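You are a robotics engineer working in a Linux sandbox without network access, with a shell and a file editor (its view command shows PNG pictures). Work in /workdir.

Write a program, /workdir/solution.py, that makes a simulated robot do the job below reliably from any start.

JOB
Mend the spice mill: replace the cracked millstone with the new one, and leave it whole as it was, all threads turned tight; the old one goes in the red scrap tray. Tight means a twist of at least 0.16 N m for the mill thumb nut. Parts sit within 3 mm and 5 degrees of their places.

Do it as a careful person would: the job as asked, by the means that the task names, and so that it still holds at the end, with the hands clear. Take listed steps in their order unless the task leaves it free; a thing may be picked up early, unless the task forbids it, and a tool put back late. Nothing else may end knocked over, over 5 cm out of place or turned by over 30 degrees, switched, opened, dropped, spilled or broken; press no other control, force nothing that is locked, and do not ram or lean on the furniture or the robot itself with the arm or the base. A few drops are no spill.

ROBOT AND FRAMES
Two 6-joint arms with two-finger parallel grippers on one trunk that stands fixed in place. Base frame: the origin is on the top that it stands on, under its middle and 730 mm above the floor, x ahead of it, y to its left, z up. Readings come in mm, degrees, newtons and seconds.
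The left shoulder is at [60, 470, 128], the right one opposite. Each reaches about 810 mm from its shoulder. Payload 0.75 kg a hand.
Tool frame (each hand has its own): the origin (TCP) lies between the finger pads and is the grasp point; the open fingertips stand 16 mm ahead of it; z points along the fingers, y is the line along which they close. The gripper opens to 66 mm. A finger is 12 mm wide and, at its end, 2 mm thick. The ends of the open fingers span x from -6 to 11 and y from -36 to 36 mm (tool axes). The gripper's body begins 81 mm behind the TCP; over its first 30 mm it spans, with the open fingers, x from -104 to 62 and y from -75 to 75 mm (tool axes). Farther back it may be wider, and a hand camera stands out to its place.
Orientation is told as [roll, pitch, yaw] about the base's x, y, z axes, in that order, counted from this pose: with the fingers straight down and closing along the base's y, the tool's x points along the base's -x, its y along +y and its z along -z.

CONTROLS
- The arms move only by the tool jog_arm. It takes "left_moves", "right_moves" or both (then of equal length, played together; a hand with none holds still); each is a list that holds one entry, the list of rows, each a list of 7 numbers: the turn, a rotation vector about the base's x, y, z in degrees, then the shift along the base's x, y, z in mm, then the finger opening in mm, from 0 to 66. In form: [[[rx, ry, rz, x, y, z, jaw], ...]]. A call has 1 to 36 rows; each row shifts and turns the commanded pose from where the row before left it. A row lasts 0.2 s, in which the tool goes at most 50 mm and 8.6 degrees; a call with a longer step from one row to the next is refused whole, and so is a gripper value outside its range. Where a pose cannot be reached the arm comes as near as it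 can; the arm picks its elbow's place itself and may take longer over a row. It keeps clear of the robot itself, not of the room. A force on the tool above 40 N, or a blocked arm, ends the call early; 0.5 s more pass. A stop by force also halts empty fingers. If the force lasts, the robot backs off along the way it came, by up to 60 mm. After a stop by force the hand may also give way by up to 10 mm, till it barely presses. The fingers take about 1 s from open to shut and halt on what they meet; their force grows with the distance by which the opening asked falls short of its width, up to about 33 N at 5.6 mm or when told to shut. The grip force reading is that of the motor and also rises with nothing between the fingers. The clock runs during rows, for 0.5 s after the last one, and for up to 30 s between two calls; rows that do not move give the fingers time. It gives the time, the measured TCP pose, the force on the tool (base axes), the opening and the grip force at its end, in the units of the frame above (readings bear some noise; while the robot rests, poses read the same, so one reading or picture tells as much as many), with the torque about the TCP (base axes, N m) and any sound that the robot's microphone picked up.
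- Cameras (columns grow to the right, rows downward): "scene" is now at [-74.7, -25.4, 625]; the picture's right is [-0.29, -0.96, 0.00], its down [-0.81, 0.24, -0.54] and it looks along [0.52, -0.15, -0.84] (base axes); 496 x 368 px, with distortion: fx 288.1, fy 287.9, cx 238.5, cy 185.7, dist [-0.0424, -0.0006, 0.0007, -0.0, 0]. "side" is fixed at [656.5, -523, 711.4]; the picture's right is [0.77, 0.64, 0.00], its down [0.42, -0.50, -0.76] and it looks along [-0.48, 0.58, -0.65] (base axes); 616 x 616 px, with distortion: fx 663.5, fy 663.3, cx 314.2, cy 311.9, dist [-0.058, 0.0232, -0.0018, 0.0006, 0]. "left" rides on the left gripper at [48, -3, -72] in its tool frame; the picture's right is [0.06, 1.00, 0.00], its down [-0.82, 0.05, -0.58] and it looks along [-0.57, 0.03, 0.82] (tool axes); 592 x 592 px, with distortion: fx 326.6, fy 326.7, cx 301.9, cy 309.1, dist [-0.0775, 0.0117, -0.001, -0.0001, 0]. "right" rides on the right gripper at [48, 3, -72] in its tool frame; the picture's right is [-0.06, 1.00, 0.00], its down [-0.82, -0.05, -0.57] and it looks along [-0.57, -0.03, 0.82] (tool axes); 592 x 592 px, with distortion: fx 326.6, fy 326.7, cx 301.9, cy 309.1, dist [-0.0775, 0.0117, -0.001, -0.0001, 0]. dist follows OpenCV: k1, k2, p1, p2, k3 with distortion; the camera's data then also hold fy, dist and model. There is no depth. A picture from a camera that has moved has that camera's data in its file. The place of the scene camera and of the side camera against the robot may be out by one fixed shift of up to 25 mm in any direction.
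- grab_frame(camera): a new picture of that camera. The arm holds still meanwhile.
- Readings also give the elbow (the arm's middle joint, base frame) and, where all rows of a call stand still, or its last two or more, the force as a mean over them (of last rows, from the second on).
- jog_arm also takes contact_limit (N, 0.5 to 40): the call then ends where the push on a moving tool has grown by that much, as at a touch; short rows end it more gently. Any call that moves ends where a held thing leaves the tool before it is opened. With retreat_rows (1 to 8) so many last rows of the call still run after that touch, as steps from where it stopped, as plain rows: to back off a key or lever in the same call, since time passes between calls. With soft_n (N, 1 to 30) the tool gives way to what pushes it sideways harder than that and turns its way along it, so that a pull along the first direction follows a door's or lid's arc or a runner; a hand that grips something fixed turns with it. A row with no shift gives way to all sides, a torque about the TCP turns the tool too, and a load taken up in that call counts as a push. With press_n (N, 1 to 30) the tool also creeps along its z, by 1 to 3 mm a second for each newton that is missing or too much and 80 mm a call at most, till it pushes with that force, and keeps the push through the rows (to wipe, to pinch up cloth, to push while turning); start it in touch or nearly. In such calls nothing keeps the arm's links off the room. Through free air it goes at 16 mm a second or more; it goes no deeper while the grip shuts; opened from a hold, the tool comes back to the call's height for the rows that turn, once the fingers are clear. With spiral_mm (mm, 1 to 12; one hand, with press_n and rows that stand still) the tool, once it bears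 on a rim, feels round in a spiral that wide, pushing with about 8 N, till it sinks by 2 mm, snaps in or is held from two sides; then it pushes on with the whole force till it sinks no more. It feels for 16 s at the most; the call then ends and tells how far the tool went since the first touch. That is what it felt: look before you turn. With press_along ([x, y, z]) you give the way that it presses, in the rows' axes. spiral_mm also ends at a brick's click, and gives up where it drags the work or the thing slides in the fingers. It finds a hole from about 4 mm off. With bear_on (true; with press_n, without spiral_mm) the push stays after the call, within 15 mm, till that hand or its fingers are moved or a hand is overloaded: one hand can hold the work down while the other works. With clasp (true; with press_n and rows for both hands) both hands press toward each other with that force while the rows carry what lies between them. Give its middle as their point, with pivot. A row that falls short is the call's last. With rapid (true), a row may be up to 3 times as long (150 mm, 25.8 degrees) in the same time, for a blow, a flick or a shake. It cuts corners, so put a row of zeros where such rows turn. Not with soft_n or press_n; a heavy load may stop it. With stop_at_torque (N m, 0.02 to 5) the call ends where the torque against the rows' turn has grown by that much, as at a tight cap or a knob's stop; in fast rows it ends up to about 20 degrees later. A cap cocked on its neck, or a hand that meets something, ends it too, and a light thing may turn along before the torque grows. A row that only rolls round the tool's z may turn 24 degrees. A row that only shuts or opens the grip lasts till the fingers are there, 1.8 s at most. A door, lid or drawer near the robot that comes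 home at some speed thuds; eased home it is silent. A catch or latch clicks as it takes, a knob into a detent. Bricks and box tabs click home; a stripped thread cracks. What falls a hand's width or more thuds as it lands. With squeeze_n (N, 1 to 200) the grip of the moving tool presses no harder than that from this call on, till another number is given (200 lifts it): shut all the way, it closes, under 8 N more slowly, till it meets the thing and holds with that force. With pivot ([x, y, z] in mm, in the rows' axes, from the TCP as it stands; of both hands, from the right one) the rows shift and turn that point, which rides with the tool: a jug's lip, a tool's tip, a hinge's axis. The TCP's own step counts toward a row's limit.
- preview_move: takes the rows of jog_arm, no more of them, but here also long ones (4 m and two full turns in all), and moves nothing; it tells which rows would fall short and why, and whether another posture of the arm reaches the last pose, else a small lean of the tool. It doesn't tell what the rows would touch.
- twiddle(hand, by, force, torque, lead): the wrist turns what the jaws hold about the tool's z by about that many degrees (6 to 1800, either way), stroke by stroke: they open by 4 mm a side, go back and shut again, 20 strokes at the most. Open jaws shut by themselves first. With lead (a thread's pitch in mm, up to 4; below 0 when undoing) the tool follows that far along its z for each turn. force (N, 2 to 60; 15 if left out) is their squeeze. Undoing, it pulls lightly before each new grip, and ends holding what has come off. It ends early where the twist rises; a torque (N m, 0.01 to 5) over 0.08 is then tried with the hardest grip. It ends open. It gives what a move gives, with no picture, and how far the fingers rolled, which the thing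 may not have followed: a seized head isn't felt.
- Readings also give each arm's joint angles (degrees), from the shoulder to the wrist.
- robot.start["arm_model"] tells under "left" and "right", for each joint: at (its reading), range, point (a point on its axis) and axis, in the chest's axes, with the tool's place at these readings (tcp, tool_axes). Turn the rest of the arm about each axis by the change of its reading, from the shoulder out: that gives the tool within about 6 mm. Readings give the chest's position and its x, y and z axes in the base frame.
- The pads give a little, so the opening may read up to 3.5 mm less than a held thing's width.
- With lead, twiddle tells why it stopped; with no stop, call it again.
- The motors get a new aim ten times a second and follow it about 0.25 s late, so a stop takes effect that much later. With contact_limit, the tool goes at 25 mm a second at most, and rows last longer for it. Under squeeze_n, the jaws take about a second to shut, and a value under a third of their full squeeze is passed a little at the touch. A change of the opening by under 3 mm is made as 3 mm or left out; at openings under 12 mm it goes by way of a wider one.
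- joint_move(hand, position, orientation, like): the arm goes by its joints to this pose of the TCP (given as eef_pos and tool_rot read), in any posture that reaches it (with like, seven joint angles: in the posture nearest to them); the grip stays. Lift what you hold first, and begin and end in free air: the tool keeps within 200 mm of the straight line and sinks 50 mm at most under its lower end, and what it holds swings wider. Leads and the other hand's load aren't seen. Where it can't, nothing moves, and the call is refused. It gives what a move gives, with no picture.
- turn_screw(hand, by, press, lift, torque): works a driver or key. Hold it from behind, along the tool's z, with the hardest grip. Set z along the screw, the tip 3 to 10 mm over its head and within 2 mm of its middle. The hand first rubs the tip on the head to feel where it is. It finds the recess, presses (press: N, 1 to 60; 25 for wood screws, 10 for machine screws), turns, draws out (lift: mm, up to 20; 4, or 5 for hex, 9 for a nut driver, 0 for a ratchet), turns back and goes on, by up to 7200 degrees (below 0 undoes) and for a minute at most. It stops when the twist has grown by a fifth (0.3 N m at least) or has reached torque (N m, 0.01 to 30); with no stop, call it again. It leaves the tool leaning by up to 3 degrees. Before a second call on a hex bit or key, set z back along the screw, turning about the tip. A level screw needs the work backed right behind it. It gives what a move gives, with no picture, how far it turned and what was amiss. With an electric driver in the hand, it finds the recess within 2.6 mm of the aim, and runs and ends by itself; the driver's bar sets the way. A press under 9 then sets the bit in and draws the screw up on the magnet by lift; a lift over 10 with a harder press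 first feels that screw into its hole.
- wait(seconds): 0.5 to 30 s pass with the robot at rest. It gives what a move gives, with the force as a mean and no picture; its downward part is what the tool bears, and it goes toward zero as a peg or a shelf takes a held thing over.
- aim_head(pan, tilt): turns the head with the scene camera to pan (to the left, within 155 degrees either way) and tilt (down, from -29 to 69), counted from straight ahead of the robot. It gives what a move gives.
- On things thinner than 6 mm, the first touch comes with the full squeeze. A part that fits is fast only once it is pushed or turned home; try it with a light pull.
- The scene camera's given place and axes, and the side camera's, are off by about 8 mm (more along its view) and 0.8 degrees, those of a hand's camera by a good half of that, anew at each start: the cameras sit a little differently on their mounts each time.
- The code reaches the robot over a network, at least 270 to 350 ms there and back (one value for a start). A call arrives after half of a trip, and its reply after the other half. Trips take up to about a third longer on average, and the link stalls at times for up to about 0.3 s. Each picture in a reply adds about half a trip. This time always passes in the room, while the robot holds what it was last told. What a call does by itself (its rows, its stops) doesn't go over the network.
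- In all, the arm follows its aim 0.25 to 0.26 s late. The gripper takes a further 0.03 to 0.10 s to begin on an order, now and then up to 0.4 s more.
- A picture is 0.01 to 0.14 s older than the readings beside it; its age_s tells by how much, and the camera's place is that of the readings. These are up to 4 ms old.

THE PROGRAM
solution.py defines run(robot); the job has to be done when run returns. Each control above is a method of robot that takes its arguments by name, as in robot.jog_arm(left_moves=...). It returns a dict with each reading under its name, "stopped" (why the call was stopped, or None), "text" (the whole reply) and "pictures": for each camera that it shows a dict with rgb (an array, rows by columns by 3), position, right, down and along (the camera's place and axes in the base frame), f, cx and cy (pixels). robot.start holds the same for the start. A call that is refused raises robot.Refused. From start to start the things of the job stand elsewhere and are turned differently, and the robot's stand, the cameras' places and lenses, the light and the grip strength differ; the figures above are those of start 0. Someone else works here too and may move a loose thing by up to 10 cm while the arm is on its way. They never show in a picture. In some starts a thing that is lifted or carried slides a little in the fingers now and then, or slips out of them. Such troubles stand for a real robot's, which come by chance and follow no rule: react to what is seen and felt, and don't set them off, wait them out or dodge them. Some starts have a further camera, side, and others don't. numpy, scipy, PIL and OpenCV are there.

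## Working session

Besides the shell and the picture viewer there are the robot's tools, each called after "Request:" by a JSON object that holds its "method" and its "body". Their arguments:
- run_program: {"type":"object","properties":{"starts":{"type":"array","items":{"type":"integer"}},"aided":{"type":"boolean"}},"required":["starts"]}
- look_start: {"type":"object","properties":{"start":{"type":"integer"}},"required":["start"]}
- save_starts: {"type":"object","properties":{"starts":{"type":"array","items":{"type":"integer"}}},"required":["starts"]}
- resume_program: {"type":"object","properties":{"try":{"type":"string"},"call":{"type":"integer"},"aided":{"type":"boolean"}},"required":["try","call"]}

Start 0 reads:
clock: 0.0
left_eef_pos: [396.8, 469.6, 293.9]
left_tool_rot: [0.1, 0.8, 0.0]
left_wrist_force: [-0.3, -0.2, -1.1]
left_wrist_torque: [0.0, -0.02, 0.03]
left_width: 66.0
left_grip_force: 0.0
left_joint angles: [0.1, -2.5, 0.0, 80.3, -0.1, 103.0, 0.1]
left_elbow: [105.9, 469.9, 429.9]
right_eef_pos: [294.4, -195.8, 296.8]
right_tool_rot: [-0.7, 0.5, 0.3]
right_wrist_force: [0.8, 0.6, -0.5]
right_wrist_torque: [0.02, -0.02, 0.04]
right_width: 66.0
right_grip_force: 0.1
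right_joint angles: [49.5, 2.5, 0.0, 73.7, 0.0, 104.7, 49.2]
right_elbow: [107.0, -415.0, 425.1]
chest position: [-0.2, 0.0, 127.8]
chest axes: [[1.0, 0.0004, 0.0], [-0.0004, 1.0, 0.0], [0.0, 0.0, 1.0]]
head pan, tilt: [-16.6, 57.3]
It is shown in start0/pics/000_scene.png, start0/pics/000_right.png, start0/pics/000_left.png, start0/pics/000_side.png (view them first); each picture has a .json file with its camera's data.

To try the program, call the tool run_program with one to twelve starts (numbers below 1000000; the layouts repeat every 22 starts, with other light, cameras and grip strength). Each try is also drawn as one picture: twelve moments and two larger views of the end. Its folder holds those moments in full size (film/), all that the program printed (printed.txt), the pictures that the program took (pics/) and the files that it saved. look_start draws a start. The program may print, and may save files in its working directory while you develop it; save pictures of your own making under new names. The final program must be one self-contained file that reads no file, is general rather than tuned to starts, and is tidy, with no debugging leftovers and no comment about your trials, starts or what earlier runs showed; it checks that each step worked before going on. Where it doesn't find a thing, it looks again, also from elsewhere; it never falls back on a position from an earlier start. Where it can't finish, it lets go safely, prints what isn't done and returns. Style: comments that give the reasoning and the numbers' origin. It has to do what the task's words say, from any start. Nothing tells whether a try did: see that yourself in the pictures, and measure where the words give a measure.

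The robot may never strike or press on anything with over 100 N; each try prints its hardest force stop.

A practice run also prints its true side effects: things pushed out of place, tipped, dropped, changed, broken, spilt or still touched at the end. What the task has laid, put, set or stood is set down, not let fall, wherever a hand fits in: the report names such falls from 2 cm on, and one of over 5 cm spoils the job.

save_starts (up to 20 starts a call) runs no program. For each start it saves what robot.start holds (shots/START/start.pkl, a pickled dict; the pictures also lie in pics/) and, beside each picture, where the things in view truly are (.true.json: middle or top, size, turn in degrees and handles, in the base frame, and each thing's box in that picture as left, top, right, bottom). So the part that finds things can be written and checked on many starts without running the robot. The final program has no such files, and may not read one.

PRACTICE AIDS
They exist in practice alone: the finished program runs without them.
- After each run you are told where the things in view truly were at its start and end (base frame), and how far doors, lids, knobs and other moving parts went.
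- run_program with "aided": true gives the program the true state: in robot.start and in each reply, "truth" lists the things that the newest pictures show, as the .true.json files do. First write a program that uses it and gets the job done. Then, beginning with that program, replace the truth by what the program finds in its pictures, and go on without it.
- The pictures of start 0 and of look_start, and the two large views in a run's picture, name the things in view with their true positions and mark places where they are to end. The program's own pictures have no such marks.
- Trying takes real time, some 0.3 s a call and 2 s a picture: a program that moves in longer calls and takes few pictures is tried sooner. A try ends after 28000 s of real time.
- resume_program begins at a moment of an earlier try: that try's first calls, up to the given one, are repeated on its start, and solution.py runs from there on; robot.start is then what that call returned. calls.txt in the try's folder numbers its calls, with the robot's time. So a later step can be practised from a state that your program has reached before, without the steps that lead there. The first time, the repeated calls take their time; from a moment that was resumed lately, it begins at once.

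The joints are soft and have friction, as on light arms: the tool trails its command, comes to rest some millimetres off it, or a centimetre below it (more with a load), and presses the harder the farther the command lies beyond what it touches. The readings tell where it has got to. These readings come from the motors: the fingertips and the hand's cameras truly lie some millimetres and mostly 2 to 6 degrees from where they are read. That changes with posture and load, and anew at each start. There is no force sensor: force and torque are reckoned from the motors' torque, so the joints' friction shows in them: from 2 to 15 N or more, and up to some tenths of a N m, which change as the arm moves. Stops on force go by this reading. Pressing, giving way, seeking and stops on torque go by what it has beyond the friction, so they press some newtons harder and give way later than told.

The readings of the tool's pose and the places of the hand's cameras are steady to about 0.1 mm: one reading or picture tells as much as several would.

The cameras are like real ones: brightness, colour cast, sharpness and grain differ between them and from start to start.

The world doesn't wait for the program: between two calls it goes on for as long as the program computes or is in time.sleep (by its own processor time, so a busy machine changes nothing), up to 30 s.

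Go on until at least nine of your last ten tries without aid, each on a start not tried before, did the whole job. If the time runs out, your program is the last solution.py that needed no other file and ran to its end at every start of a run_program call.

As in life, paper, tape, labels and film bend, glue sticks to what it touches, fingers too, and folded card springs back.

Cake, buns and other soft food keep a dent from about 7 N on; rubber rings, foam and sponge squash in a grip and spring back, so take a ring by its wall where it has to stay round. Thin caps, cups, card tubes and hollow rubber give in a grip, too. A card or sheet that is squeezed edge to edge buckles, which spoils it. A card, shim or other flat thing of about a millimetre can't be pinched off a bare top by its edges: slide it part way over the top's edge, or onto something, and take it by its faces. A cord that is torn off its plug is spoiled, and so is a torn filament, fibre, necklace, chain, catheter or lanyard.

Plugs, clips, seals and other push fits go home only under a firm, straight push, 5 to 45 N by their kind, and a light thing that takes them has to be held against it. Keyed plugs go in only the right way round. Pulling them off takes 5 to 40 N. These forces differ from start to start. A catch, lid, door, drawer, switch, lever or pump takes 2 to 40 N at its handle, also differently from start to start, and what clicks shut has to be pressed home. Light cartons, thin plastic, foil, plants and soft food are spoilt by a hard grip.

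```bash
cd /workdir; ls -laR . | head -60; nproc; free -g; python3 -c "import numpy, scipy, cv2, PIL, sys; print(sys.version, numpy.__version__, scipy.__version__, cv2.__version__)"; for f in start0/pics/*.json; do echo $f; cat $f; echo; done
```

```text
.:
total 16
drwxr-xr-x  4 agent agent 4096 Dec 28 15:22 .
drwxr-xr-x 22 root  root  4096 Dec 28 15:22 ..
drwxr-xr-x  2 agent agent 4096 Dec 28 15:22 pics
drwxr-xr-x  3 agent agent 4096 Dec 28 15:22 start0

./pics:
total 8
drwxr-xr-x 2 agent agent 4096 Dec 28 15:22 .
drwxr-xr-x 4 agent agent 4096 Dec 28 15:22 ..

./start0:
total 12
drwxr-xr-x 3 agent agent 4096 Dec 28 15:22 .
drwxr-xr-x 4 agent agent 4096 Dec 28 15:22 ..
drwxr-xr-x 2 agent agent 4096 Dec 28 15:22 pics

./start0/pics:
total 1812
drwxr-xr-x 2 agent agent   4096 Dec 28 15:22 .
drwxr-xr-x 3 agent agent   4096 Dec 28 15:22 ..
-rw-r--r-- 1 agent agent    272 Jan  1  1970 000_left.json
-rw-r--r-- 1 agent agent 388029 Jan  1  1970 000_left.png
-rw-r--r-- 1 agent agent    277 Jan  1  1970 000_right.json
-rw-r--r-- 1 agent agent 478543 Jan  1  1970 000_right.png
-rw-r--r-- 1 agent agent    271 Jan  1  1970 000_scene.json
-rw-r--r-- 1 agent agent 304963 Jan  1  1970 000_scene.png
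-rw-r--r-- 1 agent agent    273 Jan  1  1970 000_side.json
-rw-r--r-- 1 agent agent 652672 Jan  1  1970 000_side.png
2
               total        used        free      shared  buff/cache   available
Mem:               3           0           3           0           0           3
Swap:              0           0           0
3.13.15 (main, Aug  5 2026, 12:25:43) [GCC 15.3.0] 2.3.5 1.16.1 4.12.0
start0/pics/000_left.json
{"position": [350.0, 466.5, 365.9], "right": [-0.0576, 0.9983, 0.002], "down": [0.8238, 0.0464, 0.5651], "along": [0.564, 0.0342, -0.8251], "f": 326.6, "cx": 301.9, "cy": 309.1, "fy": 326.7, "dist": [-0.0775, 0.0117, -0.001, -0.0001, 0], "model": "radial", "age_s": 0.036}
start0/pics/000_right.json
{"position": [247.6, -191.9, 368.8], "right": [0.0569, 0.9983, -0.0128], "down": [0.8216, -0.0395, 0.5686], "along": [0.5671, -0.0428, -0.8225], "f": 326.6, "cx": 301.9, "cy": 309.1, "fy": 326.7, "dist": [-0.0775, 0.0117, -0.001, -0.0001, 0], "model": "radial", "age_s": 0.032}
start0/pics/000_scene.json
{"position": [-74.7, -25.4, 625.0], "right": [-0.2852, -0.9585, 0.0], "down": [-0.8061, 0.2399, -0.541], "along": [0.5185, -0.1543, -0.841], "f": 288.1, "cx": 238.5, "cy": 185.7, "fy": 287.9, "dist": [-0.0424, -0.0006, 0.0007, -0.0, 0], "model": "radial", "age_s": 0.048}
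start0/pics/000_side.json
{"position": [656.5, -523.0, 711.4], "right": [0.7696, 0.6385, 0.0], "down": [0.4162, -0.5017, -0.7583], "along": [-0.4842, 0.5836, -0.6519], "f": 663.5, "cx": 314.2, "cy": 311.9, "fy": 663.3, "dist": [-0.058, 0.0232, -0.0018, 0.0006, 0], "model": "radial", "age_s": 0.097}
```

View /workdir/start0/pics/000_scene.png

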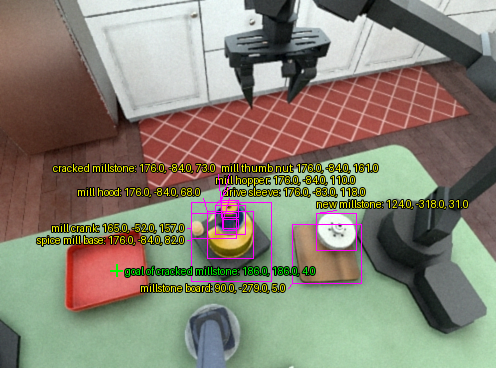

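View /workdir/start0/pics/000_right.png

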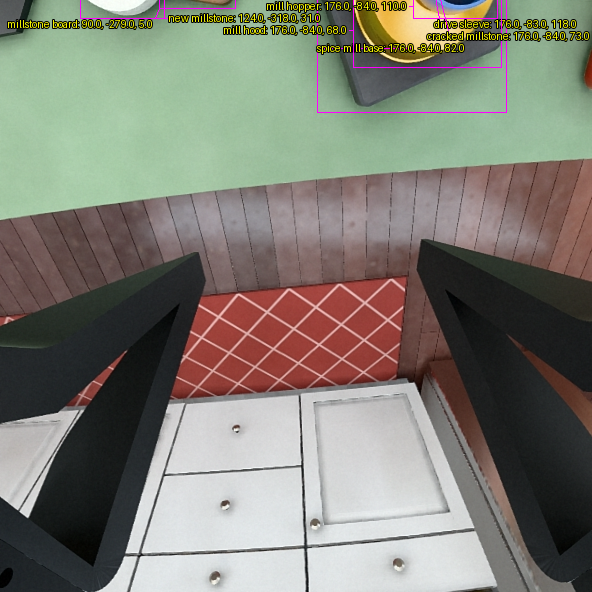

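View /workdir/start0/pics/000_left.png

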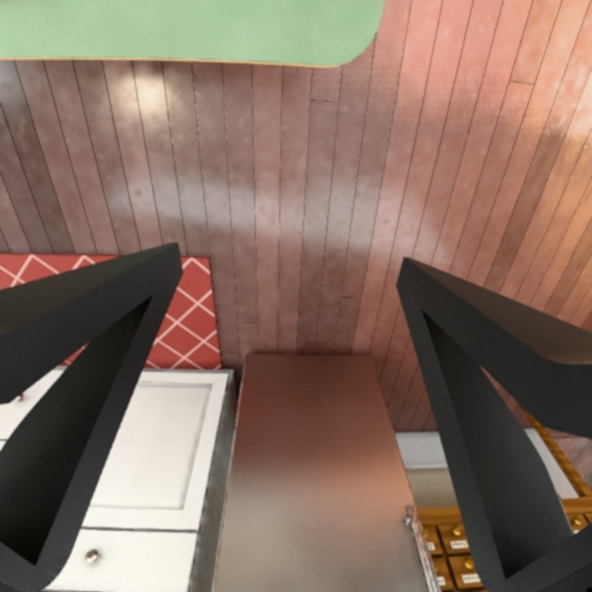

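View /workdir/start0/pics/000_side.png

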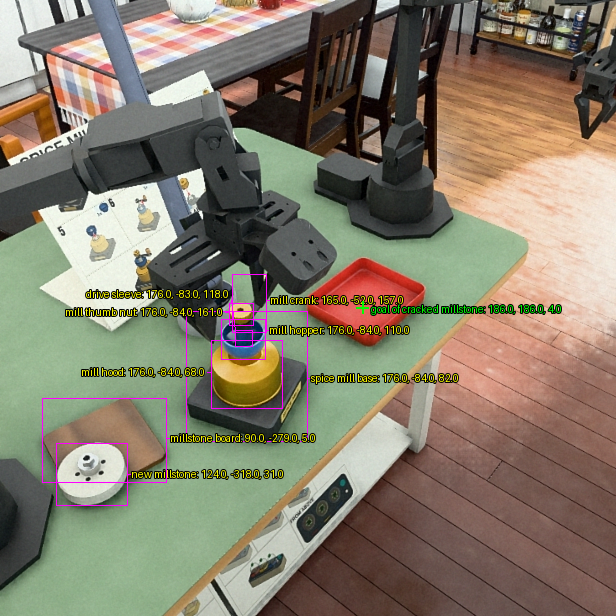

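Request:
{"method": "save_starts", "body": {"starts": [0,1,2,3,4,5,6,7,8,9,10,11,12,13,14,15,16,17,18,19]}}

```text
shots/0: start.pkl, pics/000_scene.true.json, pics/000_right.true.json, pics/000_left.true.json, pics/000_side.true.json
shots/1: start.pkl, pics/000_scene.true.json, pics/000_right.true.json, pics/000_left.true.json, pics/000_side.true.json
shots/2: start.pkl, pics/000_scene.true.json, pics/000_right.true.json, pics/000_left.true.json, pics/000_side.true.json
shots/3: start.pkl, pics/000_scene.true.json, pics/000_right.true.json, pics/000_left.true.json, pics/000_side.true.json
shots/4: start.pkl, pics/000_scene.true.json, pics/000_right.true.json, pics/000_left.true.json, pics/000_side.true.json
shots/5: start.pkl, pics/000_scene.true.json, pics/000_right.true.json, pics/000_left.true.json, pics/000_side.true.json
shots/6: start.pkl, pics/000_scene.true.json, pics/000_right.true.json, pics/000_left.true.json, pics/000_side.true.json
shots/7: start.pkl, pics/000_scene.true.json, pics/000_right.true.json, pics/000_left.true.json, pics/000_side.true.json
shots/8: start.pkl, pics/000_scene.true.json, pics/000_right.true.json, pics/000_left.true.json, pics/000_side.true.json
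shots/9: start.pkl, pics/000_scene.true.json, pics/000_right.true.json, pics/000_left.true.json, pics/000_side.true.json
shots/10: start.pkl, pics/000_scene.true.json, pics/000_right.true.json, pics/000_left.true.json, pics/000_side.true.json
shots/11: start.pkl, pics/000_scene.true.json, pics/000_right.true.json, pics/000_left.true.json, pics/000_side.true.json
shots/12: start.pkl, pics/000_scene.true.json, pics/000_right.true.json, pics/000_left.true.json, pics/000_side.true.json
shots/13: start.pkl, pics/000_scene.true.json, pics/000_right.true.json, pics/000_left.true.json, pics/000_side.true.json
shots/14: start.pkl, pics/000_scene.true.json, pics/000_right.true.json, pics/000_left.true.json, pics/000_side.true.json
shots/15: start.pkl, pics/000_scene.true.json, pics/000_right.true.json, pics/000_left.true.json, pics/000_side.true.json
shots/16: start.pkl, pics/000_scene.true.json, pics/000_right.true.json, pics/000_left.true.json, pics/000_side.true.json
shots/17: start.pkl, pics/000_scene.true.json, pics/000_right.true.json, pics/000_left.true.json, pics/000_side.true.json
shots/18: start.pkl, pics/000_scene.true.json, pics/000_right.true.json, pics/000_left.true.json, pics/000_side.true.json
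shots/19: start.pkl, pics/000_scene.true.json, pics/000_right.true.json, pics/000_left.true.json, pics/000_side.true.json
```

Request:
{"method": "look_start", "body": {"start": 1}}

```text
clock: 0.0
left_eef_pos: [302.5, 183.6, 332.9]
left_tool_rot: [0.6, 0.5, -0.1]
left_wrist_force: [0.1, -0.2, 0.1]
left_wrist_torque: [-0.01, 0.0, -0.03]
left_width: 66.0
left_grip_force: 0.1
left_joint angles: [49.8, 8.1, 0.0, 59.2, 0.0, 113.5, 49.6]
left_elbow: [125.0, 393.0, 416.9]
right_eef_pos: [280.3, -70.9, 296.0]
right_tool_rot: [-0.8, 0.4, 0.2]
right_wrist_force: [0.5, 0.0, -0.3]
right_wrist_torque: [-0.01, 0.03, 0.02]
right_width: 66.0
right_grip_force: 0.0
right_joint angles: [61.1, 26.3, 0.0, 39.0, 0.0, 115.6, 60.9]
right_elbow: [150.0, -306.9, 370.9]
chest position: [-0.0, 0.2, 128.1]
chest axes: [[1.0, -0.0002, 0.0], [0.0002, 1.0, 0.0], [0.0, 0.0, 1.0]]
head pan, tilt: [-1.1, 67.2]
pictures: runs/002_start1/pics/000_scene.png, runs/002_start1/pics/000_right.png, runs/002_start1/pics/000_left.png, runs/002_start1/pics/000_side.png
```

```bash
cd /workdir; ls shots/0 shots/0/pics; cat shots/0/pics/000_scene.true.json; echo; python3 -c "
import pickle
s=pickle.load(open('shots/0/start.pkl','rb'))
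for k,v in s.items():
    if k=='pictures':
        for c,p in v.items(): print(c,{a:(b if a!='rgb' else b.shape) for a,b in p.items()})
    else: print(k,repr(v))
"
```

```text
shots/0:
pics
start.pkl

shots/0/pics:
000_left.json
000_left.png
000_left.true.json
000_right.json
000_right.png
000_right.true.json
000_scene.json
000_scene.png
000_scene.true.json
000_side.json
000_side.png
000_side.true.json
{"time_s": 0.0, "things": [{"name": "spice mill base", "centre": [176.0, -84.0, 82.0], "size": [132.0, 132.0, 163.0], "yaw": 109.0, "tilt": 0, "foot_top_z": [0.0, 163.0], "box": [191, 202, 271, 281]}, {"name": "new millstone", "centre": [124.0, -318.0, 31.0], "size": [84.0, 84.0, 41.0], "yaw": -166.0, "tilt": 0, "foot_top_z": [10.0, 51.0], "box": [316, 213, 356, 250]}, {"name": "drive sleeve", "centre": [176.0, -83.0, 118.0], "size": [22.0, 25.0, 66.0], "yaw": 109.0, "tilt": 1, "foot_top_z": [85.0, 151.0], "box": [223, 219, 236, 230]}, {"name": "mill hood", "centre": [176.0, -84.0, 68.0], "size": [99.0, 99.0, 68.0], "yaw": 109.0, "tilt": 0, "foot_top_z": [34.0, 102.0], "box": [207, 211, 253, 258]}, {"name": "mill hopper", "centre": [176.0, -84.0, 110.0], "size": [58.0, 58.0, 36.0], "yaw": 109.0, "tilt": 0, "foot_top_z": [92.0, 128.0], "box": [215, 205, 245, 234]}, {"name": "mill crank", "centre": [165.0, -52.0, 157.0], "size": [88.0, 27.0, 37.0], "yaw": 109.0, "tilt": 3, "foot_top_z": [137.0, 178.0], "box": [191, 213, 236, 238]}, {"name": "mill thumb nut", "centre": [176.0, -84.0, 161.0], "size": [30.0, 30.0, 15.0], "yaw": 109.0, "tilt": 0, "foot_top_z": [153.0, 168.0], "box": [221, 200, 238, 217]}, {"name": "cracked millstone", "centre": [176.0, -84.0, 73.0], "size": [84.0, 84.0, 41.0], "yaw": 109.0, "tilt": 0, "foot_top_z": [52.0, 93.0], "box": [222, 219, 238, 228]}, {"name":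 "scrap", "top": [186.0, 186.0, 4.0], "size": [154.0, 134.0], "yaw": 89.0}, {"name": "millstone board", "centre": [90.0, -279.0, 5.0], "size": [130.0, 130.0, 10.0], "yaw": 76.0, "tilt": 0, "foot_top_z": [0.0, 10.0], "box": [292, 224, 361, 283]}]}
stopped None
text 'clock: 0.0\nleft_eef_pos: [396.8, 469.6, 293.9]\nleft_tool_rot: [0.1, 0.8, 0.0]\nleft_wrist_force: [-0.3, -0.2, -1.1]\nleft_wrist_torque: [0.0, -0.02, 0.03]\nleft_width: 66.0\nleft_grip_force: 0.0\nleft_joint angles: [0.1, -2.5, 0.0, 80.3, -0.1, 103.0, 0.1]\nleft_elbow: [105.9, 469.9, 429.9]\nright_eef_pos: [294.4, -195.8, 296.8]\nright_tool_rot: [-0.7, 0.5, 0.3]\nright_wrist_force: [0.8, 0.6, -0.5]\nright_wrist_torque: [0.02, -0.02, 0.04]\nright_width: 66.0\nright_grip_force: 0.1\nright_joint angles: [49.5, 2.5, 0.0, 73.7, 0.0, 104.7, 49.2]\nright_elbow: [107.0, -415.0, 425.1]\nchest position: [-0.2, 0.0, 127.8]\nchest axes: [[1.0, 0.0004, 0.0], [-0.0004, 1.0, 0.0], [0.0, 0.0, 1.0]]\nhead pan, tilt: [-16.6, 57.3]'
clock 0.0
left_eef_pos [396.8, 469.6, 293.9]
left_tool_rot [0.1, 0.8, 0.0]
left_wrist_force [-0.3, -0.2, -1.1]
left_wrist_torque [0.0, -0.02, 0.03]
left_width 66.0
left_grip_force 0.0
left_joint angles [0.1, -2.5, 0.0, 80.3, -0.1, 103.0, 0.1]
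left_elbow [105.9, 469.9, 429.9]
right_eef_pos [294.4, -195.8, 296.8]
right_tool_rot [-0.7, 0.5, 0.3]
right_wrist_force [0.8, 0.6, -0.5]
right_wrist_torque [0.02, -0.02, 0.04]
right_width 66.0
right_grip_force 0.1
right_joint angles [49.5, 2.5, 0.0, 73.7, 0.0, 104.7, 49.2]
right_elbow [107.0, -415.0, 425.1]
chest position [-0.2, 0.0, 127.8]
chest axes [[1.0, 0.0004, 0.0], [-0.0004, 1.0, 0.0], [0.0, 0.0, 1.0]]
head pan, tilt [-16.6, 57.3]
scene {'position': array([-74.7, -25.4, 625. ]), 'right': array([-0.2852, -0.9585,  0.    ]), 'down': array([-0.8061,  0.2399, -0.541 ]), 'along': array([ 0.5185, -0.1543, -0.841 ]), 'f': 288.1, 'cx': 238.5, 'cy': 185.7, 'fy': 287.9, 'dist': array([-0.0424, -0.0006,  0.0007, -0.    ,  0.    ]), 'model': 'radial', 'age_s': 0.048, 'rgb': (368, 496, 3)}
right {'position': array([ 247.6, -191.9,  368.8]), 'right': array([ 0.0569,  0.9983, -0.0128]), 'down': array([ 0.8216, -0.0395,  0.5686]), 'along': array([ 0.5671, -0.0428, -0.8225]), 'f': 326.6, 'cx': 301.9, 'cy': 309.1, 'fy': 326.7, 'dist': array([-0.0775,  0.0117, -0.001 , -0.0001,  0.    ]), 'model': 'radial', 'age_s': 0.032, 'rgb': (592, 592, 3)}
left {'position': array([350. , 466.5, 365.9]), 'right': array([-0.0576,  0.9983,  0.002 ]), 'down': array([0.8238, 0.0464, 0.5651]), 'along': array([ 0.564 ,  0.0342, -0.8251]), 'f': 326.6, 'cx': 301.9, 'cy': 309.1, 'fy': 326.7, 'dist': array([-0.0775,  0.0117, -0.001 , -0.0001,  0.    ]), 'model': 'radial', 'age_s': 0.036, 'rgb': (592, 592, 3)}
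side {'position': array([ 656.5, -523. ,  711.4]), 'right': array([0.7696, 0.6385, 0.    ]), 'down': array([ 0.4162, -0.5017, -0.7583]), 'along': array([-0.4842,  0.5836, -0.6519]), 'f': 663.5, 'cx': 314.2, 'cy': 311.9, 'fy': 663.3, 'dist': array([-0.058 ,  0.0232, -0.0018,  0.0006,  0.    ]), 'model': 'radial', 'age_s': 0.097, 'rgb': (616, 616, 3)}
arm_model {'left': {'at': [0.13, -2.49, 0.0, 80.33, -0.09, 102.96, 0.05], 'range': [[-175.0, 175.0], [-104.0, 70.0], [0.0, 0.0], [2.0, 178.0], [-175.0, 175.0], [-105.0, 126.0], [-175.0, 175.0]], 'point': [[60.0, 470.0, -48.0], [60.0, 470.0, 0.0], [60.0, 470.0, 0.0], [106.5, 469.9, 302.3], [302.0, 469.4, 344.5], [399.7, 469.2, 365.5], [398.3, 469.4, 260.8]], 'axis': [[0.0, 0.0, -1.0], [0.0023, 1.0, 0.0], [0.0, 0.0, 0.0], [0.0023, 1.0, 0.0], [-0.9776, 0.0023, -0.2106], [0.002, 1.0, 0.0016], [0.014, -0.0016, 0.9999]], 'slides': [False, False, False, False, False, False, False], 'tcp': [397.0, 469.5, 165.8], 'tool_axes': [[-0.9999, 0.0002, 0.0132], [0.0002, 1.0, 0.0016], [-0.0132, 0.0016, -0.9999]]}, 'right': {'at': [49.5, 2.49, 0.0, 73.73, -0.01, 104.68, 49.17], 'range': [[-175.0, 175.0], [-104.0, 70.0], [0.0, 0.0], [2.0, 178.0], [-175.0, 175.0], [-105.0, 126.0], [-175.0, 175.0]], 'point': [[60.0, -470.0, -48.0], [60.0, -470.0, 0.0], [60.0, -470.0, 0.0], [107.1, -414.8, 297.2], [233.3, -267.1, 344.8], [296.3, -193.3, 368.6], [295.3, -194.6, 263.9]], 'axis': [[0.0, 0.0, 1.0], [-0.7604, 0.6494, 0.0], [0.0, 0.0, 0.0], [-0.7604, 0.6494, 0.0], [0.6307, 0.7385, 0.2382], [-0.7604, 0.6495, -0.0002], [-0.0101, -0.012, -0.9999]], 'slides': [False, False, False, False, False, False, False], 'tcp': [294.4, -195.7, 168.9], 'tool_axes': [[-0.9999, -0.0048, 0.0093], [-0.0049, 0.9999, -0.012], [-0.0093, -0.012, -0.9999]]}}
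```

View /workdir/runs/002_start1/pics/000_scene.png

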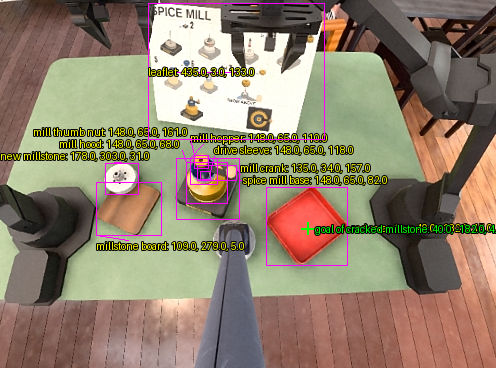

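View /workdir/runs/002_start1/pics/000_side.png

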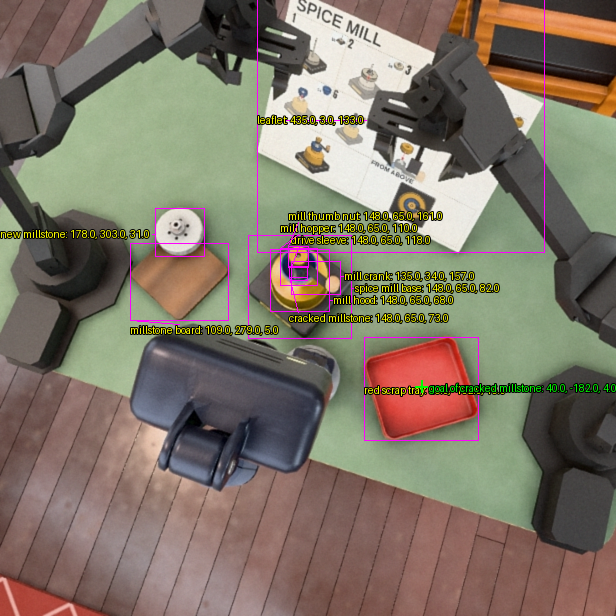

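```bash
cd /workdir; mkdir -p tmp; cat > tmp/tile.py <<'E'
import pickle, numpy as np, cv2, json
from PIL import Image
ims=[];sides=[]
for s in range(20):
    d=pickle.load(open(f'shots/{s}/start.pkl','rb'))
    im=d['pictures']['scene']['rgb'].copy()
    cv2.putText(im,str(s),(5,25),0,0.9,(255,255,0),2)
    print(s, im.shape, d['pictures']['right']['rgb'].shape, d['pictures']['scene']['f'], d['pictures']['right']['f'],d['pictures']['left']['f'], list(d['pictures']), d['head pan, tilt'], d['left_eef_pos'], d['right_eef_pos'], d['pictures']['scene']['position'], d['chest position'], d['arm_model']['left']['point'][0])
    ims.append(cv2.resize(im,(496,368)))
    if 'side' in d['pictures']:
        im=d['pictures']['side']['rgb'].copy(); cv2.putText(im,str(s),(5,25),0,0.9,(255,255,0),2); sides.append(cv2.resize(im,(496,496)))
Image.fromarray(np.vstack([np.hstack(ims[i*4:i*4+4]) for i in range(5)])).save('tmp/scenes.png')
while len(sides)%4: sides.append(sides[0]*0)
Image.fromarray(np.vstack([np.hstack(sides[i*4:i*4+4]) for i in range(len(sides)//4)])).save('tmp/sides.png')
for s in range(20):
    T={}
    import glob
    for f in glob.glob(f'shots/{s}/pics/*.true.json'):
        for t in json.load(open(f))['things']: T[t['name']]=t
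    print(s, '; '.join(f"{n[:14]} {t.get('centre',t.get('top'))} y{t['yaw']}" for n,t in T.items() if n in('spice mill base','new millstone','mill crank','scrap','millstone board','leaflet')))
    if s<6: print('    ',{n:(t['size'],t.get('foot_top_z')) for n,t in T.items()})
E
python3 tmp/tile.py
```

```text
0 (368, 496, 3) (592, 592, 3) 288.1 326.6 326.6 ['scene', 'right', 'left', 'side'] [-16.6, 57.3] [396.8, 469.6, 293.9] [294.4, -195.8, 296.8] [-74.7 -25.4 625. ] [-0.2, 0.0, 127.8] [60.0, 470.0, -48.0]
1 (368, 496, 3) (592, 592, 3) 245.0 326.6 326.6 ['scene', 'right', 'left', 'side'] [-1.1, 67.2] [302.5, 183.6, 332.9] [280.3, -70.9, 296.0] [-88.3  -1.3 611.1] [-0.0, 0.2, 128.1] [60.0, 470.0, -48.0]
2 (368, 496, 3) (592, 592, 3) 249.2 326.6 326.6 ['scene', 'right', 'left', 'side'] [-11.8, 68.8] [325.6, 358.9, 298.1] [300.8, -469.6, 325.4] [-92.7 -14.1 609.1] [-0.1, -0.1, 127.9] [60.0, 470.0, -48.0]
3 (368, 496, 3) (592, 592, 3) 232.1 326.6 326.6 ['scene', 'right', 'left', 'side'] [3.9, 63.8] [297.0, 191.0, 297.1] [276.2, -83.1, 296.2] [-82.4   5.3 615.4] [0.0, 0.3, 128.1] [60.0, 470.0, -48.0]
4 (368, 496, 3) (592, 592, 3) 241.7 326.6 326.6 ['scene', 'right', 'left', 'side'] [2.0, 66.1] [283.4, 54.6, 295.9] [289.1, -203.3, 297.9] [-86.3   2.6 612.4] [-0.1, -0.1, 128.0] [60.0, 470.0, -48.0]
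5 (368, 496, 3) (592, 592, 3) 272.4 326.6 326.6 ['scene', 'right', 'left', 'side'] [-4.5, 65.2] [277.3, 79.3, 296.2] [256.1, -133.6, 328.6] [-84.8  -5.9 613.6] [0.1, 0.1, 128.0] [60.0, 470.0, -48.0]
6 (368, 496, 3) (592, 592, 3) 272.8 326.6 326.6 ['scene', 'right', 'left', 'side'] [-15.2, 58.6] [396.7, 470.6, 291.1] [280.3, -214.5, 297.6] [-76.3 -22.8 622.9] [-0.1, 0.2, 127.9] [60.0, 470.0, -48.0]
7 (368, 496, 3) (592, 592, 3) 232.5 326.6 326.6 ['scene', 'right', 'left', 'side'] [1.7, 67.1] [278.6, 75.5, 296.2] [290.5, -201.0, 298.1] [-88.2   2.1 611.1] [0.0, 0.2, 128.0] [60.0, 470.0, -48.0]
8 (368, 496, 3) (592, 592, 3) 234.8 326.6 326.6 ['scene', 'right', 'left', 'side'] [-8.0, 68.8] [396.9, 469.4, 293.0] [349.0, -376.8, 297.9] [-91.9  -9.5 609.1] [0.0, -0.0, 128.1] [60.0, 470.0, -48.0]
9 (368, 496, 3) (592, 592, 3) 234.5 326.6 326.6 ['scene', 'right', 'left', 'side'] [10.8, 68.8] [397.0, 470.9, 293.8] [297.4, -388.3, 298.9] [-92.4  12.8 609.1] [0.0, 0.1, 128.0] [60.0, 470.0, -48.0]
10 (368, 496, 3) (592, 592, 3) 244.4 326.6 326.6 ['scene', 'right', 'left', 'side'] [-20.3, 68.8] [397.3, 469.5, 291.4] [282.5, -212.5, 297.2] [-95.5 -23.8 609.1] [0.0, 0.0, 127.9] [60.0, 470.0, -48.0]
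11 (368, 496, 3) (592, 592, 3) 236.5 326.6 326.6 ['scene', 'right', 'left', 'side'] [2.6, 66.0] [307.0, 175.0, 297.1] [274.9, -88.5, 296.1] [-86.1   3.3 612.6] [0.2, -0.0, 128.1] [60.0, 470.0, -48.0]
12 (368, 496, 3) (592, 592, 3) 247.9 326.6 326.6 ['scene', 'right', 'left', 'side'] [-4.7, 61.2] [276.3, 84.6, 296.2] [310.5, -166.8, 297.2] [-77.9  -6.8 619.1] [0.0, 0.0, 128.0] [60.0, 470.0, -48.0]
13 (368, 496, 3) (592, 592, 3) 277.6 326.6 326.6 ['scene', 'right', 'left', 'side'] [-9.4, 60.6] [396.9, 470.9, 290.7] [310.8, -166.7, 296.1] [-77.7 -13.5 619.9] [0.3, -0.1, 128.2] [60.0, 470.0, -48.0]
14 (368, 496, 3) (592, 592, 3) 262.6 326.6 326.6 ['scene', 'right', 'left', 'side'] [-6.9, 63.5] [264.8, 115.0, 296.8] [265.6, -112.5, 296.4] [-82.1  -9.4 615.9] [0.0, 0.0, 127.9] [60.0, 470.0, -48.0]
15 (368, 496, 3) (592, 592, 3) 251.2 326.6 326.6 ['scene', 'right', 'left', 'side'] [6.1, 67.3] [311.6, 167.0, 296.6] [277.2, -80.7, 296.2] [-88.9   7.6 610.9] [-0.2, -0.1, 128.1] [60.0, 470.0, -48.0]
16 (368, 496, 3) (592, 592, 3) 262.0 326.6 326.6 ['scene', 'right', 'left', 'side'] [-10.2, 65.7] [269.5, 104.1, 296.5] [263.2, -117.3, 296.6] [-86.7 -13.2 612.9] [0.1, 0.0, 127.9] [60.0, 470.0, -48.0]
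17 (368, 496, 3) (592, 592, 3) 259.9 326.6 326.6 ['scene', 'right', 'left', 'side'] [-3.1, 61.8] [279.1, 73.4, 296.1] [277.9, -218.6, 297.8] [-78.8  -4.4 618.3] [-0.0, 0.0, 128.1] [60.0, 470.0, -48.0]
18 (368, 496, 3) (592, 592, 3) 248.1 326.6 326.6 ['scene', 'right', 'left', 'side'] [-14.5, 65.8] [284.4, 50.1, 296.1] [277.8, -219.0, 297.4] [-88.  -18.7 612.9] [-0.1, 0.1, 128.0] [60.0, 470.0, -48.0]
19 (368, 496, 3) (592, 592, 3) 232.4 326.6 326.6 ['scene', 'right', 'left', 'side'] [-9.0, 67.8] [267.8, 410.3, 341.6] [300.5, -470.2, 324.8] [-90.3 -11.  610.3] [0.1, -0.1, 127.8] [60.0, 470.0, -48.0]
0 spice mill bas [176.0, -84.0, 82.0] y109.0; new millstone [124.0, -318.0, 31.0] y-166.0; mill crank [165.0, -52.0, 157.0] y109.0; scrap [186.0, 186.0, 4.0] y89.0; millstone boar [90.0, -279.0, 5.0] y76.0
     {'spice mill base': ([132.0, 132.0, 163.0], [0.0, 163.0]), 'new millstone': ([84.0, 84.0, 41.0], [10.0, 51.0]), 'drive sleeve': ([22.0, 25.0, 66.0], [85.0, 151.0]), 'mill hood': ([99.0, 99.0, 68.0], [34.0, 102.0]), 'mill hopper': ([58.0, 58.0, 36.0], [92.0, 128.0]), 'mill crank': ([88.0, 27.0, 37.0], [137.0, 178.0]), 'mill thumb nut': ([30.0, 30.0, 15.0], [153.0, 168.0]), 'cracked millstone': ([84.0, 84.0, 41.0], [52.0, 93.0]), 'scrap': ([154.0, 134.0], None), 'millstone board': ([130.0, 130.0, 10.0], [0.0, 10.0])}
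1 spice mill bas [148.0, 65.0, 82.0] y-112.0; new millstone [178.0, 303.0, 31.0] y-110.0; mill crank [135.0, 34.0, 157.0] y-112.0; scrap [40.0, -182.0, 4.0] y-57.0; leaflet [435.0, 3.0, 133.0] y-101.0; millstone boar [109.0, 279.0, 5.0] y-114.0
     {'spice mill base': ([132.0, 132.0, 163.0], [0.0, 163.0]), 'new millstone': ([84.0, 84.0, 41.0], [10.0, 51.0]), 'drive sleeve': ([22.0, 25.0, 66.0], [85.0, 151.0]), 'mill hood': ([99.0, 99.0, 68.0], [34.0, 102.0]), 'mill hopper': ([58.0, 58.0, 36.0], [92.0, 128.0]), 'mill crank': ([88.0, 27.0, 37.0], [137.0, 178.0]), 'mill thumb nut': ([30.0, 30.0, 15.0], [153.0, 168.0]), 'cracked millstone': ([84.0, 84.0, 41.0], [52.0, 93.0]), 'scrap': ([154.0, 134.0], None), 'leaflet': ([420.0, 193.0, 265.0], [0.0, 265.0]), 'red scrap tray': ([160.0, 140.0, 30.0], [0.0, 30.0]), 'millstone board': ([130.0, 130.0, 10.0], [0.0, 10.0])}
2 spice mill bas [151.0, 31.0, 82.0] y96.0; new millstone [29.0, -231.0, 27.0] y168.0; mill crank [147.0, 65.0, 157.0] y97.0; scrap [176.0, 236.0, 4.0] y121.0; millstone boar [129.0, -238.0, 5.0] y57.0
     {'spice mill base': ([132.0, 132.0, 163.0], [0.0, 163.0]), 'new millstone': ([84.0, 84.0, 41.0], [-2.0, 56.0]), 'drive sleeve': ([22.0, 25.0, 66.0], [85.0, 151.0]), 'mill hood': ([99.0, 99.0, 68.0], [34.0, 102.0]), 'mill hopper': ([58.0, 58.0, 36.0], [92.0, 128.0]), 'mill crank': ([88.0, 27.0, 37.0], [137.0, 178.0]), 'mill thumb nut': ([30.0, 30.0, 15.0], [153.0, 168.0]), 'cracked millstone': ([84.0, 84.0, 41.0], [52.0, 93.0]), 'scrap': ([154.0, 134.0], None), 'red scrap tray': ([160.0, 140.0, 30.0], [0.0, 30.0]), 'millstone board': ([130.0, 130.0, 10.0], [0.0, 10.0])}
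3 spice mill bas [170.0, -5.0, 82.0] y70.0; new millstone [101.0, -271.0, 26.0] y33.0; mill crank [181.0, 26.0, 157.0] y70.0; scrap [131.0, 218.0, 4.0] y119.0; millstone boar [105.0, -170.0, 5.0] y90.0
     {'spice mill base': ([132.0, 132.0, 163.0], [0.0, 163.0]), 'new millstone': ([84.0, 84.0, 41.0], [-2.0, 54.0]), 'drive sleeve': ([22.0, 25.0, 66.0], [85.0, 151.0]), 'mill hood': ([99.0, 99.0, 68.0], [34.0, 102.0]), 'mill hopper': ([58.0, 58.0, 36.0], [92.0, 128.0]), 'mill crank': ([88.0, 27.0, 37.0], [137.0, 178.0]), 'mill thumb nut': ([30.0, 30.0, 15.0], [153.0, 168.0]), 'cracked millstone': ([84.0, 84.0, 41.0], [52.0, 93.0]), 'scrap': ([154.0, 134.0], None), 'red scrap tray': ([160.0, 140.0, 30.0], [0.0, 30.0]), 'millstone board': ([130.0, 130.0, 10.0], [0.0, 10.0])}
4 spice mill bas [154.0, 3.0, 82.0] y-116.0; new millstone [195.0, 282.0, 31.0] y170.0; mill crank [140.0, -27.0, 157.0] y-116.0; scrap [84.0, -222.0, 4.0] y-61.0; leaflet [466.0, -46.0, 133.0] y-103.0; millstone boar [148.0, 260.0, 5.0] y-95.0
     {'spice mill base': ([132.0, 132.0, 163.0], [0.0, 163.0]), 'new millstone': ([84.0, 84.0, 41.0], [10.0, 51.0]), 'drive sleeve': ([22.0, 25.0, 66.0], [85.0, 151.0]), 'mill hood': ([99.0, 99.0, 68.0], [34.0, 102.0]), 'mill hopper': ([58.0, 58.0, 36.0], [92.0, 128.0]), 'mill crank': ([88.0, 27.0, 37.0], [137.0, 178.0]), 'mill thumb nut': ([30.0, 30.0, 15.0], [153.0, 168.0]), 'cracked millstone': ([84.0, 84.0, 41.0], [52.0, 93.0]), 'scrap': ([154.0, 134.0], None), 'leaflet': ([420.0, 193.0, 265.0], [0.0, 265.0]), 'red scrap tray': ([160.0, 140.0, 30.0], [0.0, 30.0]), 'millstone board': ([130.0, 130.0, 10.0], [0.0, 10.0])}
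5 spice mill bas [176.0, -47.0, 82.0] y97.0; new millstone [197.0, -257.0, 31.0] y36.0; mill crank [171.0, -14.0, 157.0] y98.0; scrap [152.0, 193.0, 4.0] y62.0; millstone boar [153.0, -234.0, 5.0] y88.0
     {'spice mill base': ([132.0, 132.0, 163.0], [0.0, 163.0]), 'new millstone': ([84.0, 84.0, 41.0], [10.0, 51.0]), 'drive sleeve': ([22.0, 25.0, 66.0], [85.0, 151.0]), 'mill hood': ([99.0, 99.0, 68.0], [34.0, 102.0]), 'mill hopper': ([58.0, 58.0, 36.0], [92.0, 128.0]), 'mill crank': ([88.0, 27.0, 37.0], [137.0, 178.0]), 'mill thumb nut': ([30.0, 30.0, 15.0], [153.0, 168.0]), 'cracked millstone': ([84.0, 84.0, 41.0], [52.0, 93.0]), 'scrap': ([154.0, 134.0], None), 'red scrap tray': ([160.0, 140.0, 30.0], [0.0, 30.0]), 'millstone board': ([130.0, 130.0, 10.0], [0.0, 10.0])}
6 spice mill bas [172.0, -20.0, 82.0] y-121.0; new millstone [229.0, 189.0, 27.0] y-12.0; mill crank [155.0, -49.0, 157.0] y-121.0; scrap [125.0, -231.0, 4.0] y-105.0; leaflet [477.0, -9.0, 133.0] y-98.0; millstone boar [151.0, 228.0, 5.0] y-105.0
7 spice mill bas [190.0, -61.0, 82.0] y101.0; new millstone [15.0, -233.0, 26.0] y-27.0; mill crank [184.0, -28.0, 157.0] y101.0; scrap [145.0, 159.0, 4.0] y76.0; millstone boar [109.0, -268.0, 5.0] y85.0
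8 spice mill bas [131.0, -19.0, 82.0] y-92.0; new millstone [111.0, 209.0, 31.0] y39.0; mill crank [130.0, -53.0, 157.0] y-91.0; scrap [161.0, -228.0, 4.0] y-109.0
9 spice mill bas [153.0, -42.0, 82.0] y-83.0; new millstone [207.0, 309.0, 29.0] y144.0; mill crank [157.0, -75.0, 157.0] y-83.0; scrap [53.0, -223.0, 4.0] y-93.0; millstone boar [127.0, 260.0, 5.0] y-105.0
10 spice mill bas [171.0, -23.0, 82.0] y-91.0; new millstone [201.0, 196.0, 28.0] y-94.0; mill crank [170.0, -56.0, 157.0] y-91.0; scrap [92.0, -226.0, 4.0] y-106.0; leaflet [472.0, -80.0, 133.0] y-73.0
11 spice mill bas [176.0, -13.0, 82.0] y102.0; new millstone [27.0, -199.0, 31.0] y-59.0; mill crank [170.0, 19.0, 157.0] y102.0; scrap [124.0, 192.0, 4.0] y51.0; millstone boar [39.0, -246.0, 5.0] y67.0
12 spice mill bas [237.0, -47.0, 82.0] y96.0; new millstone [133.0, -265.0, 31.0] y153.0; mill crank [233.0, -14.0, 157.0] y97.0; scrap [190.0, 202.0, 4.0] y119.0; millstone boar [175.0, -246.0, 5.0] y57.0
13 spice mill bas [362.0, -104.0, 82.0] y38.0; new millstone [87.0, -178.0, 31.0] y-50.0; mill crank [388.0, -83.0, 157.0] y38.0; scrap [526.0, 108.0, 4.0] y43.0; millstone boar [140.0, -133.0, 5.0] y69.0; leaflet [157.0, 266.0, 133.0] y34.0
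14 spice mill bas [133.0, 28.0, 82.0] y-90.0; new millstone [226.0, 211.0, 31.0] y124.0; mill crank [133.0, -6.0, 157.0] y-89.0; scrap [106.0, -200.0, 4.0] y-111.0; leaflet [459.0, 19.0, 133.0] y-73.0; millstone boar [163.0, 228.0, 5.0] y-71.0
15 spice mill bas [185.0, -27.0, 82.0] y64.0; new millstone [17.0, -136.0, 26.0] y8.0; mill crank [199.0, 3.0, 157.0] y64.0; scrap [106.0, 187.0, 4.0] y107.0; millstone boar [108.0, -218.0, 5.0] y94.0
16 spice mill bas [146.0, -33.0, 82.0] y85.0; new millstone [83.0, -185.0, 27.0] y-83.0; mill crank [149.0, 0.0, 157.0] y85.0; scrap [134.0, 161.0, 4.0] y102.0; millstone boar [105.0, -270.0, 5.0] y90.0
17 spice mill bas [165.0, -7.0, 82.0] y-126.0; new millstone [211.0, 316.0, 27.0] y28.0; mill crank [146.0, -34.0, 157.0] y-126.0; scrap [86.0, -209.0, 4.0] y-91.0; leaflet [472.0, -23.0, 133.0] y-77.0; millstone boar [144.0, 245.0, 5.0] y-104.0
18 spice mill bas [170.0, -83.0, 82.0] y75.0; new millstone [154.0, -245.0, 31.0] y146.0; mill crank [179.0, -50.0, 157.0] y76.0; scrap [173.0, 192.0, 4.0] y53.0; millstone boar [108.0, -283.0, 5.0] y108.0
19 spice mill bas [149.0, 67.0, 82.0] y116.0; new millstone [132.0, -238.0, 31.0] y-154.0; mill crank [134.0, 97.0, 157.0] y116.0; scrap [179.0, 277.0, 4.0] y75.0
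```

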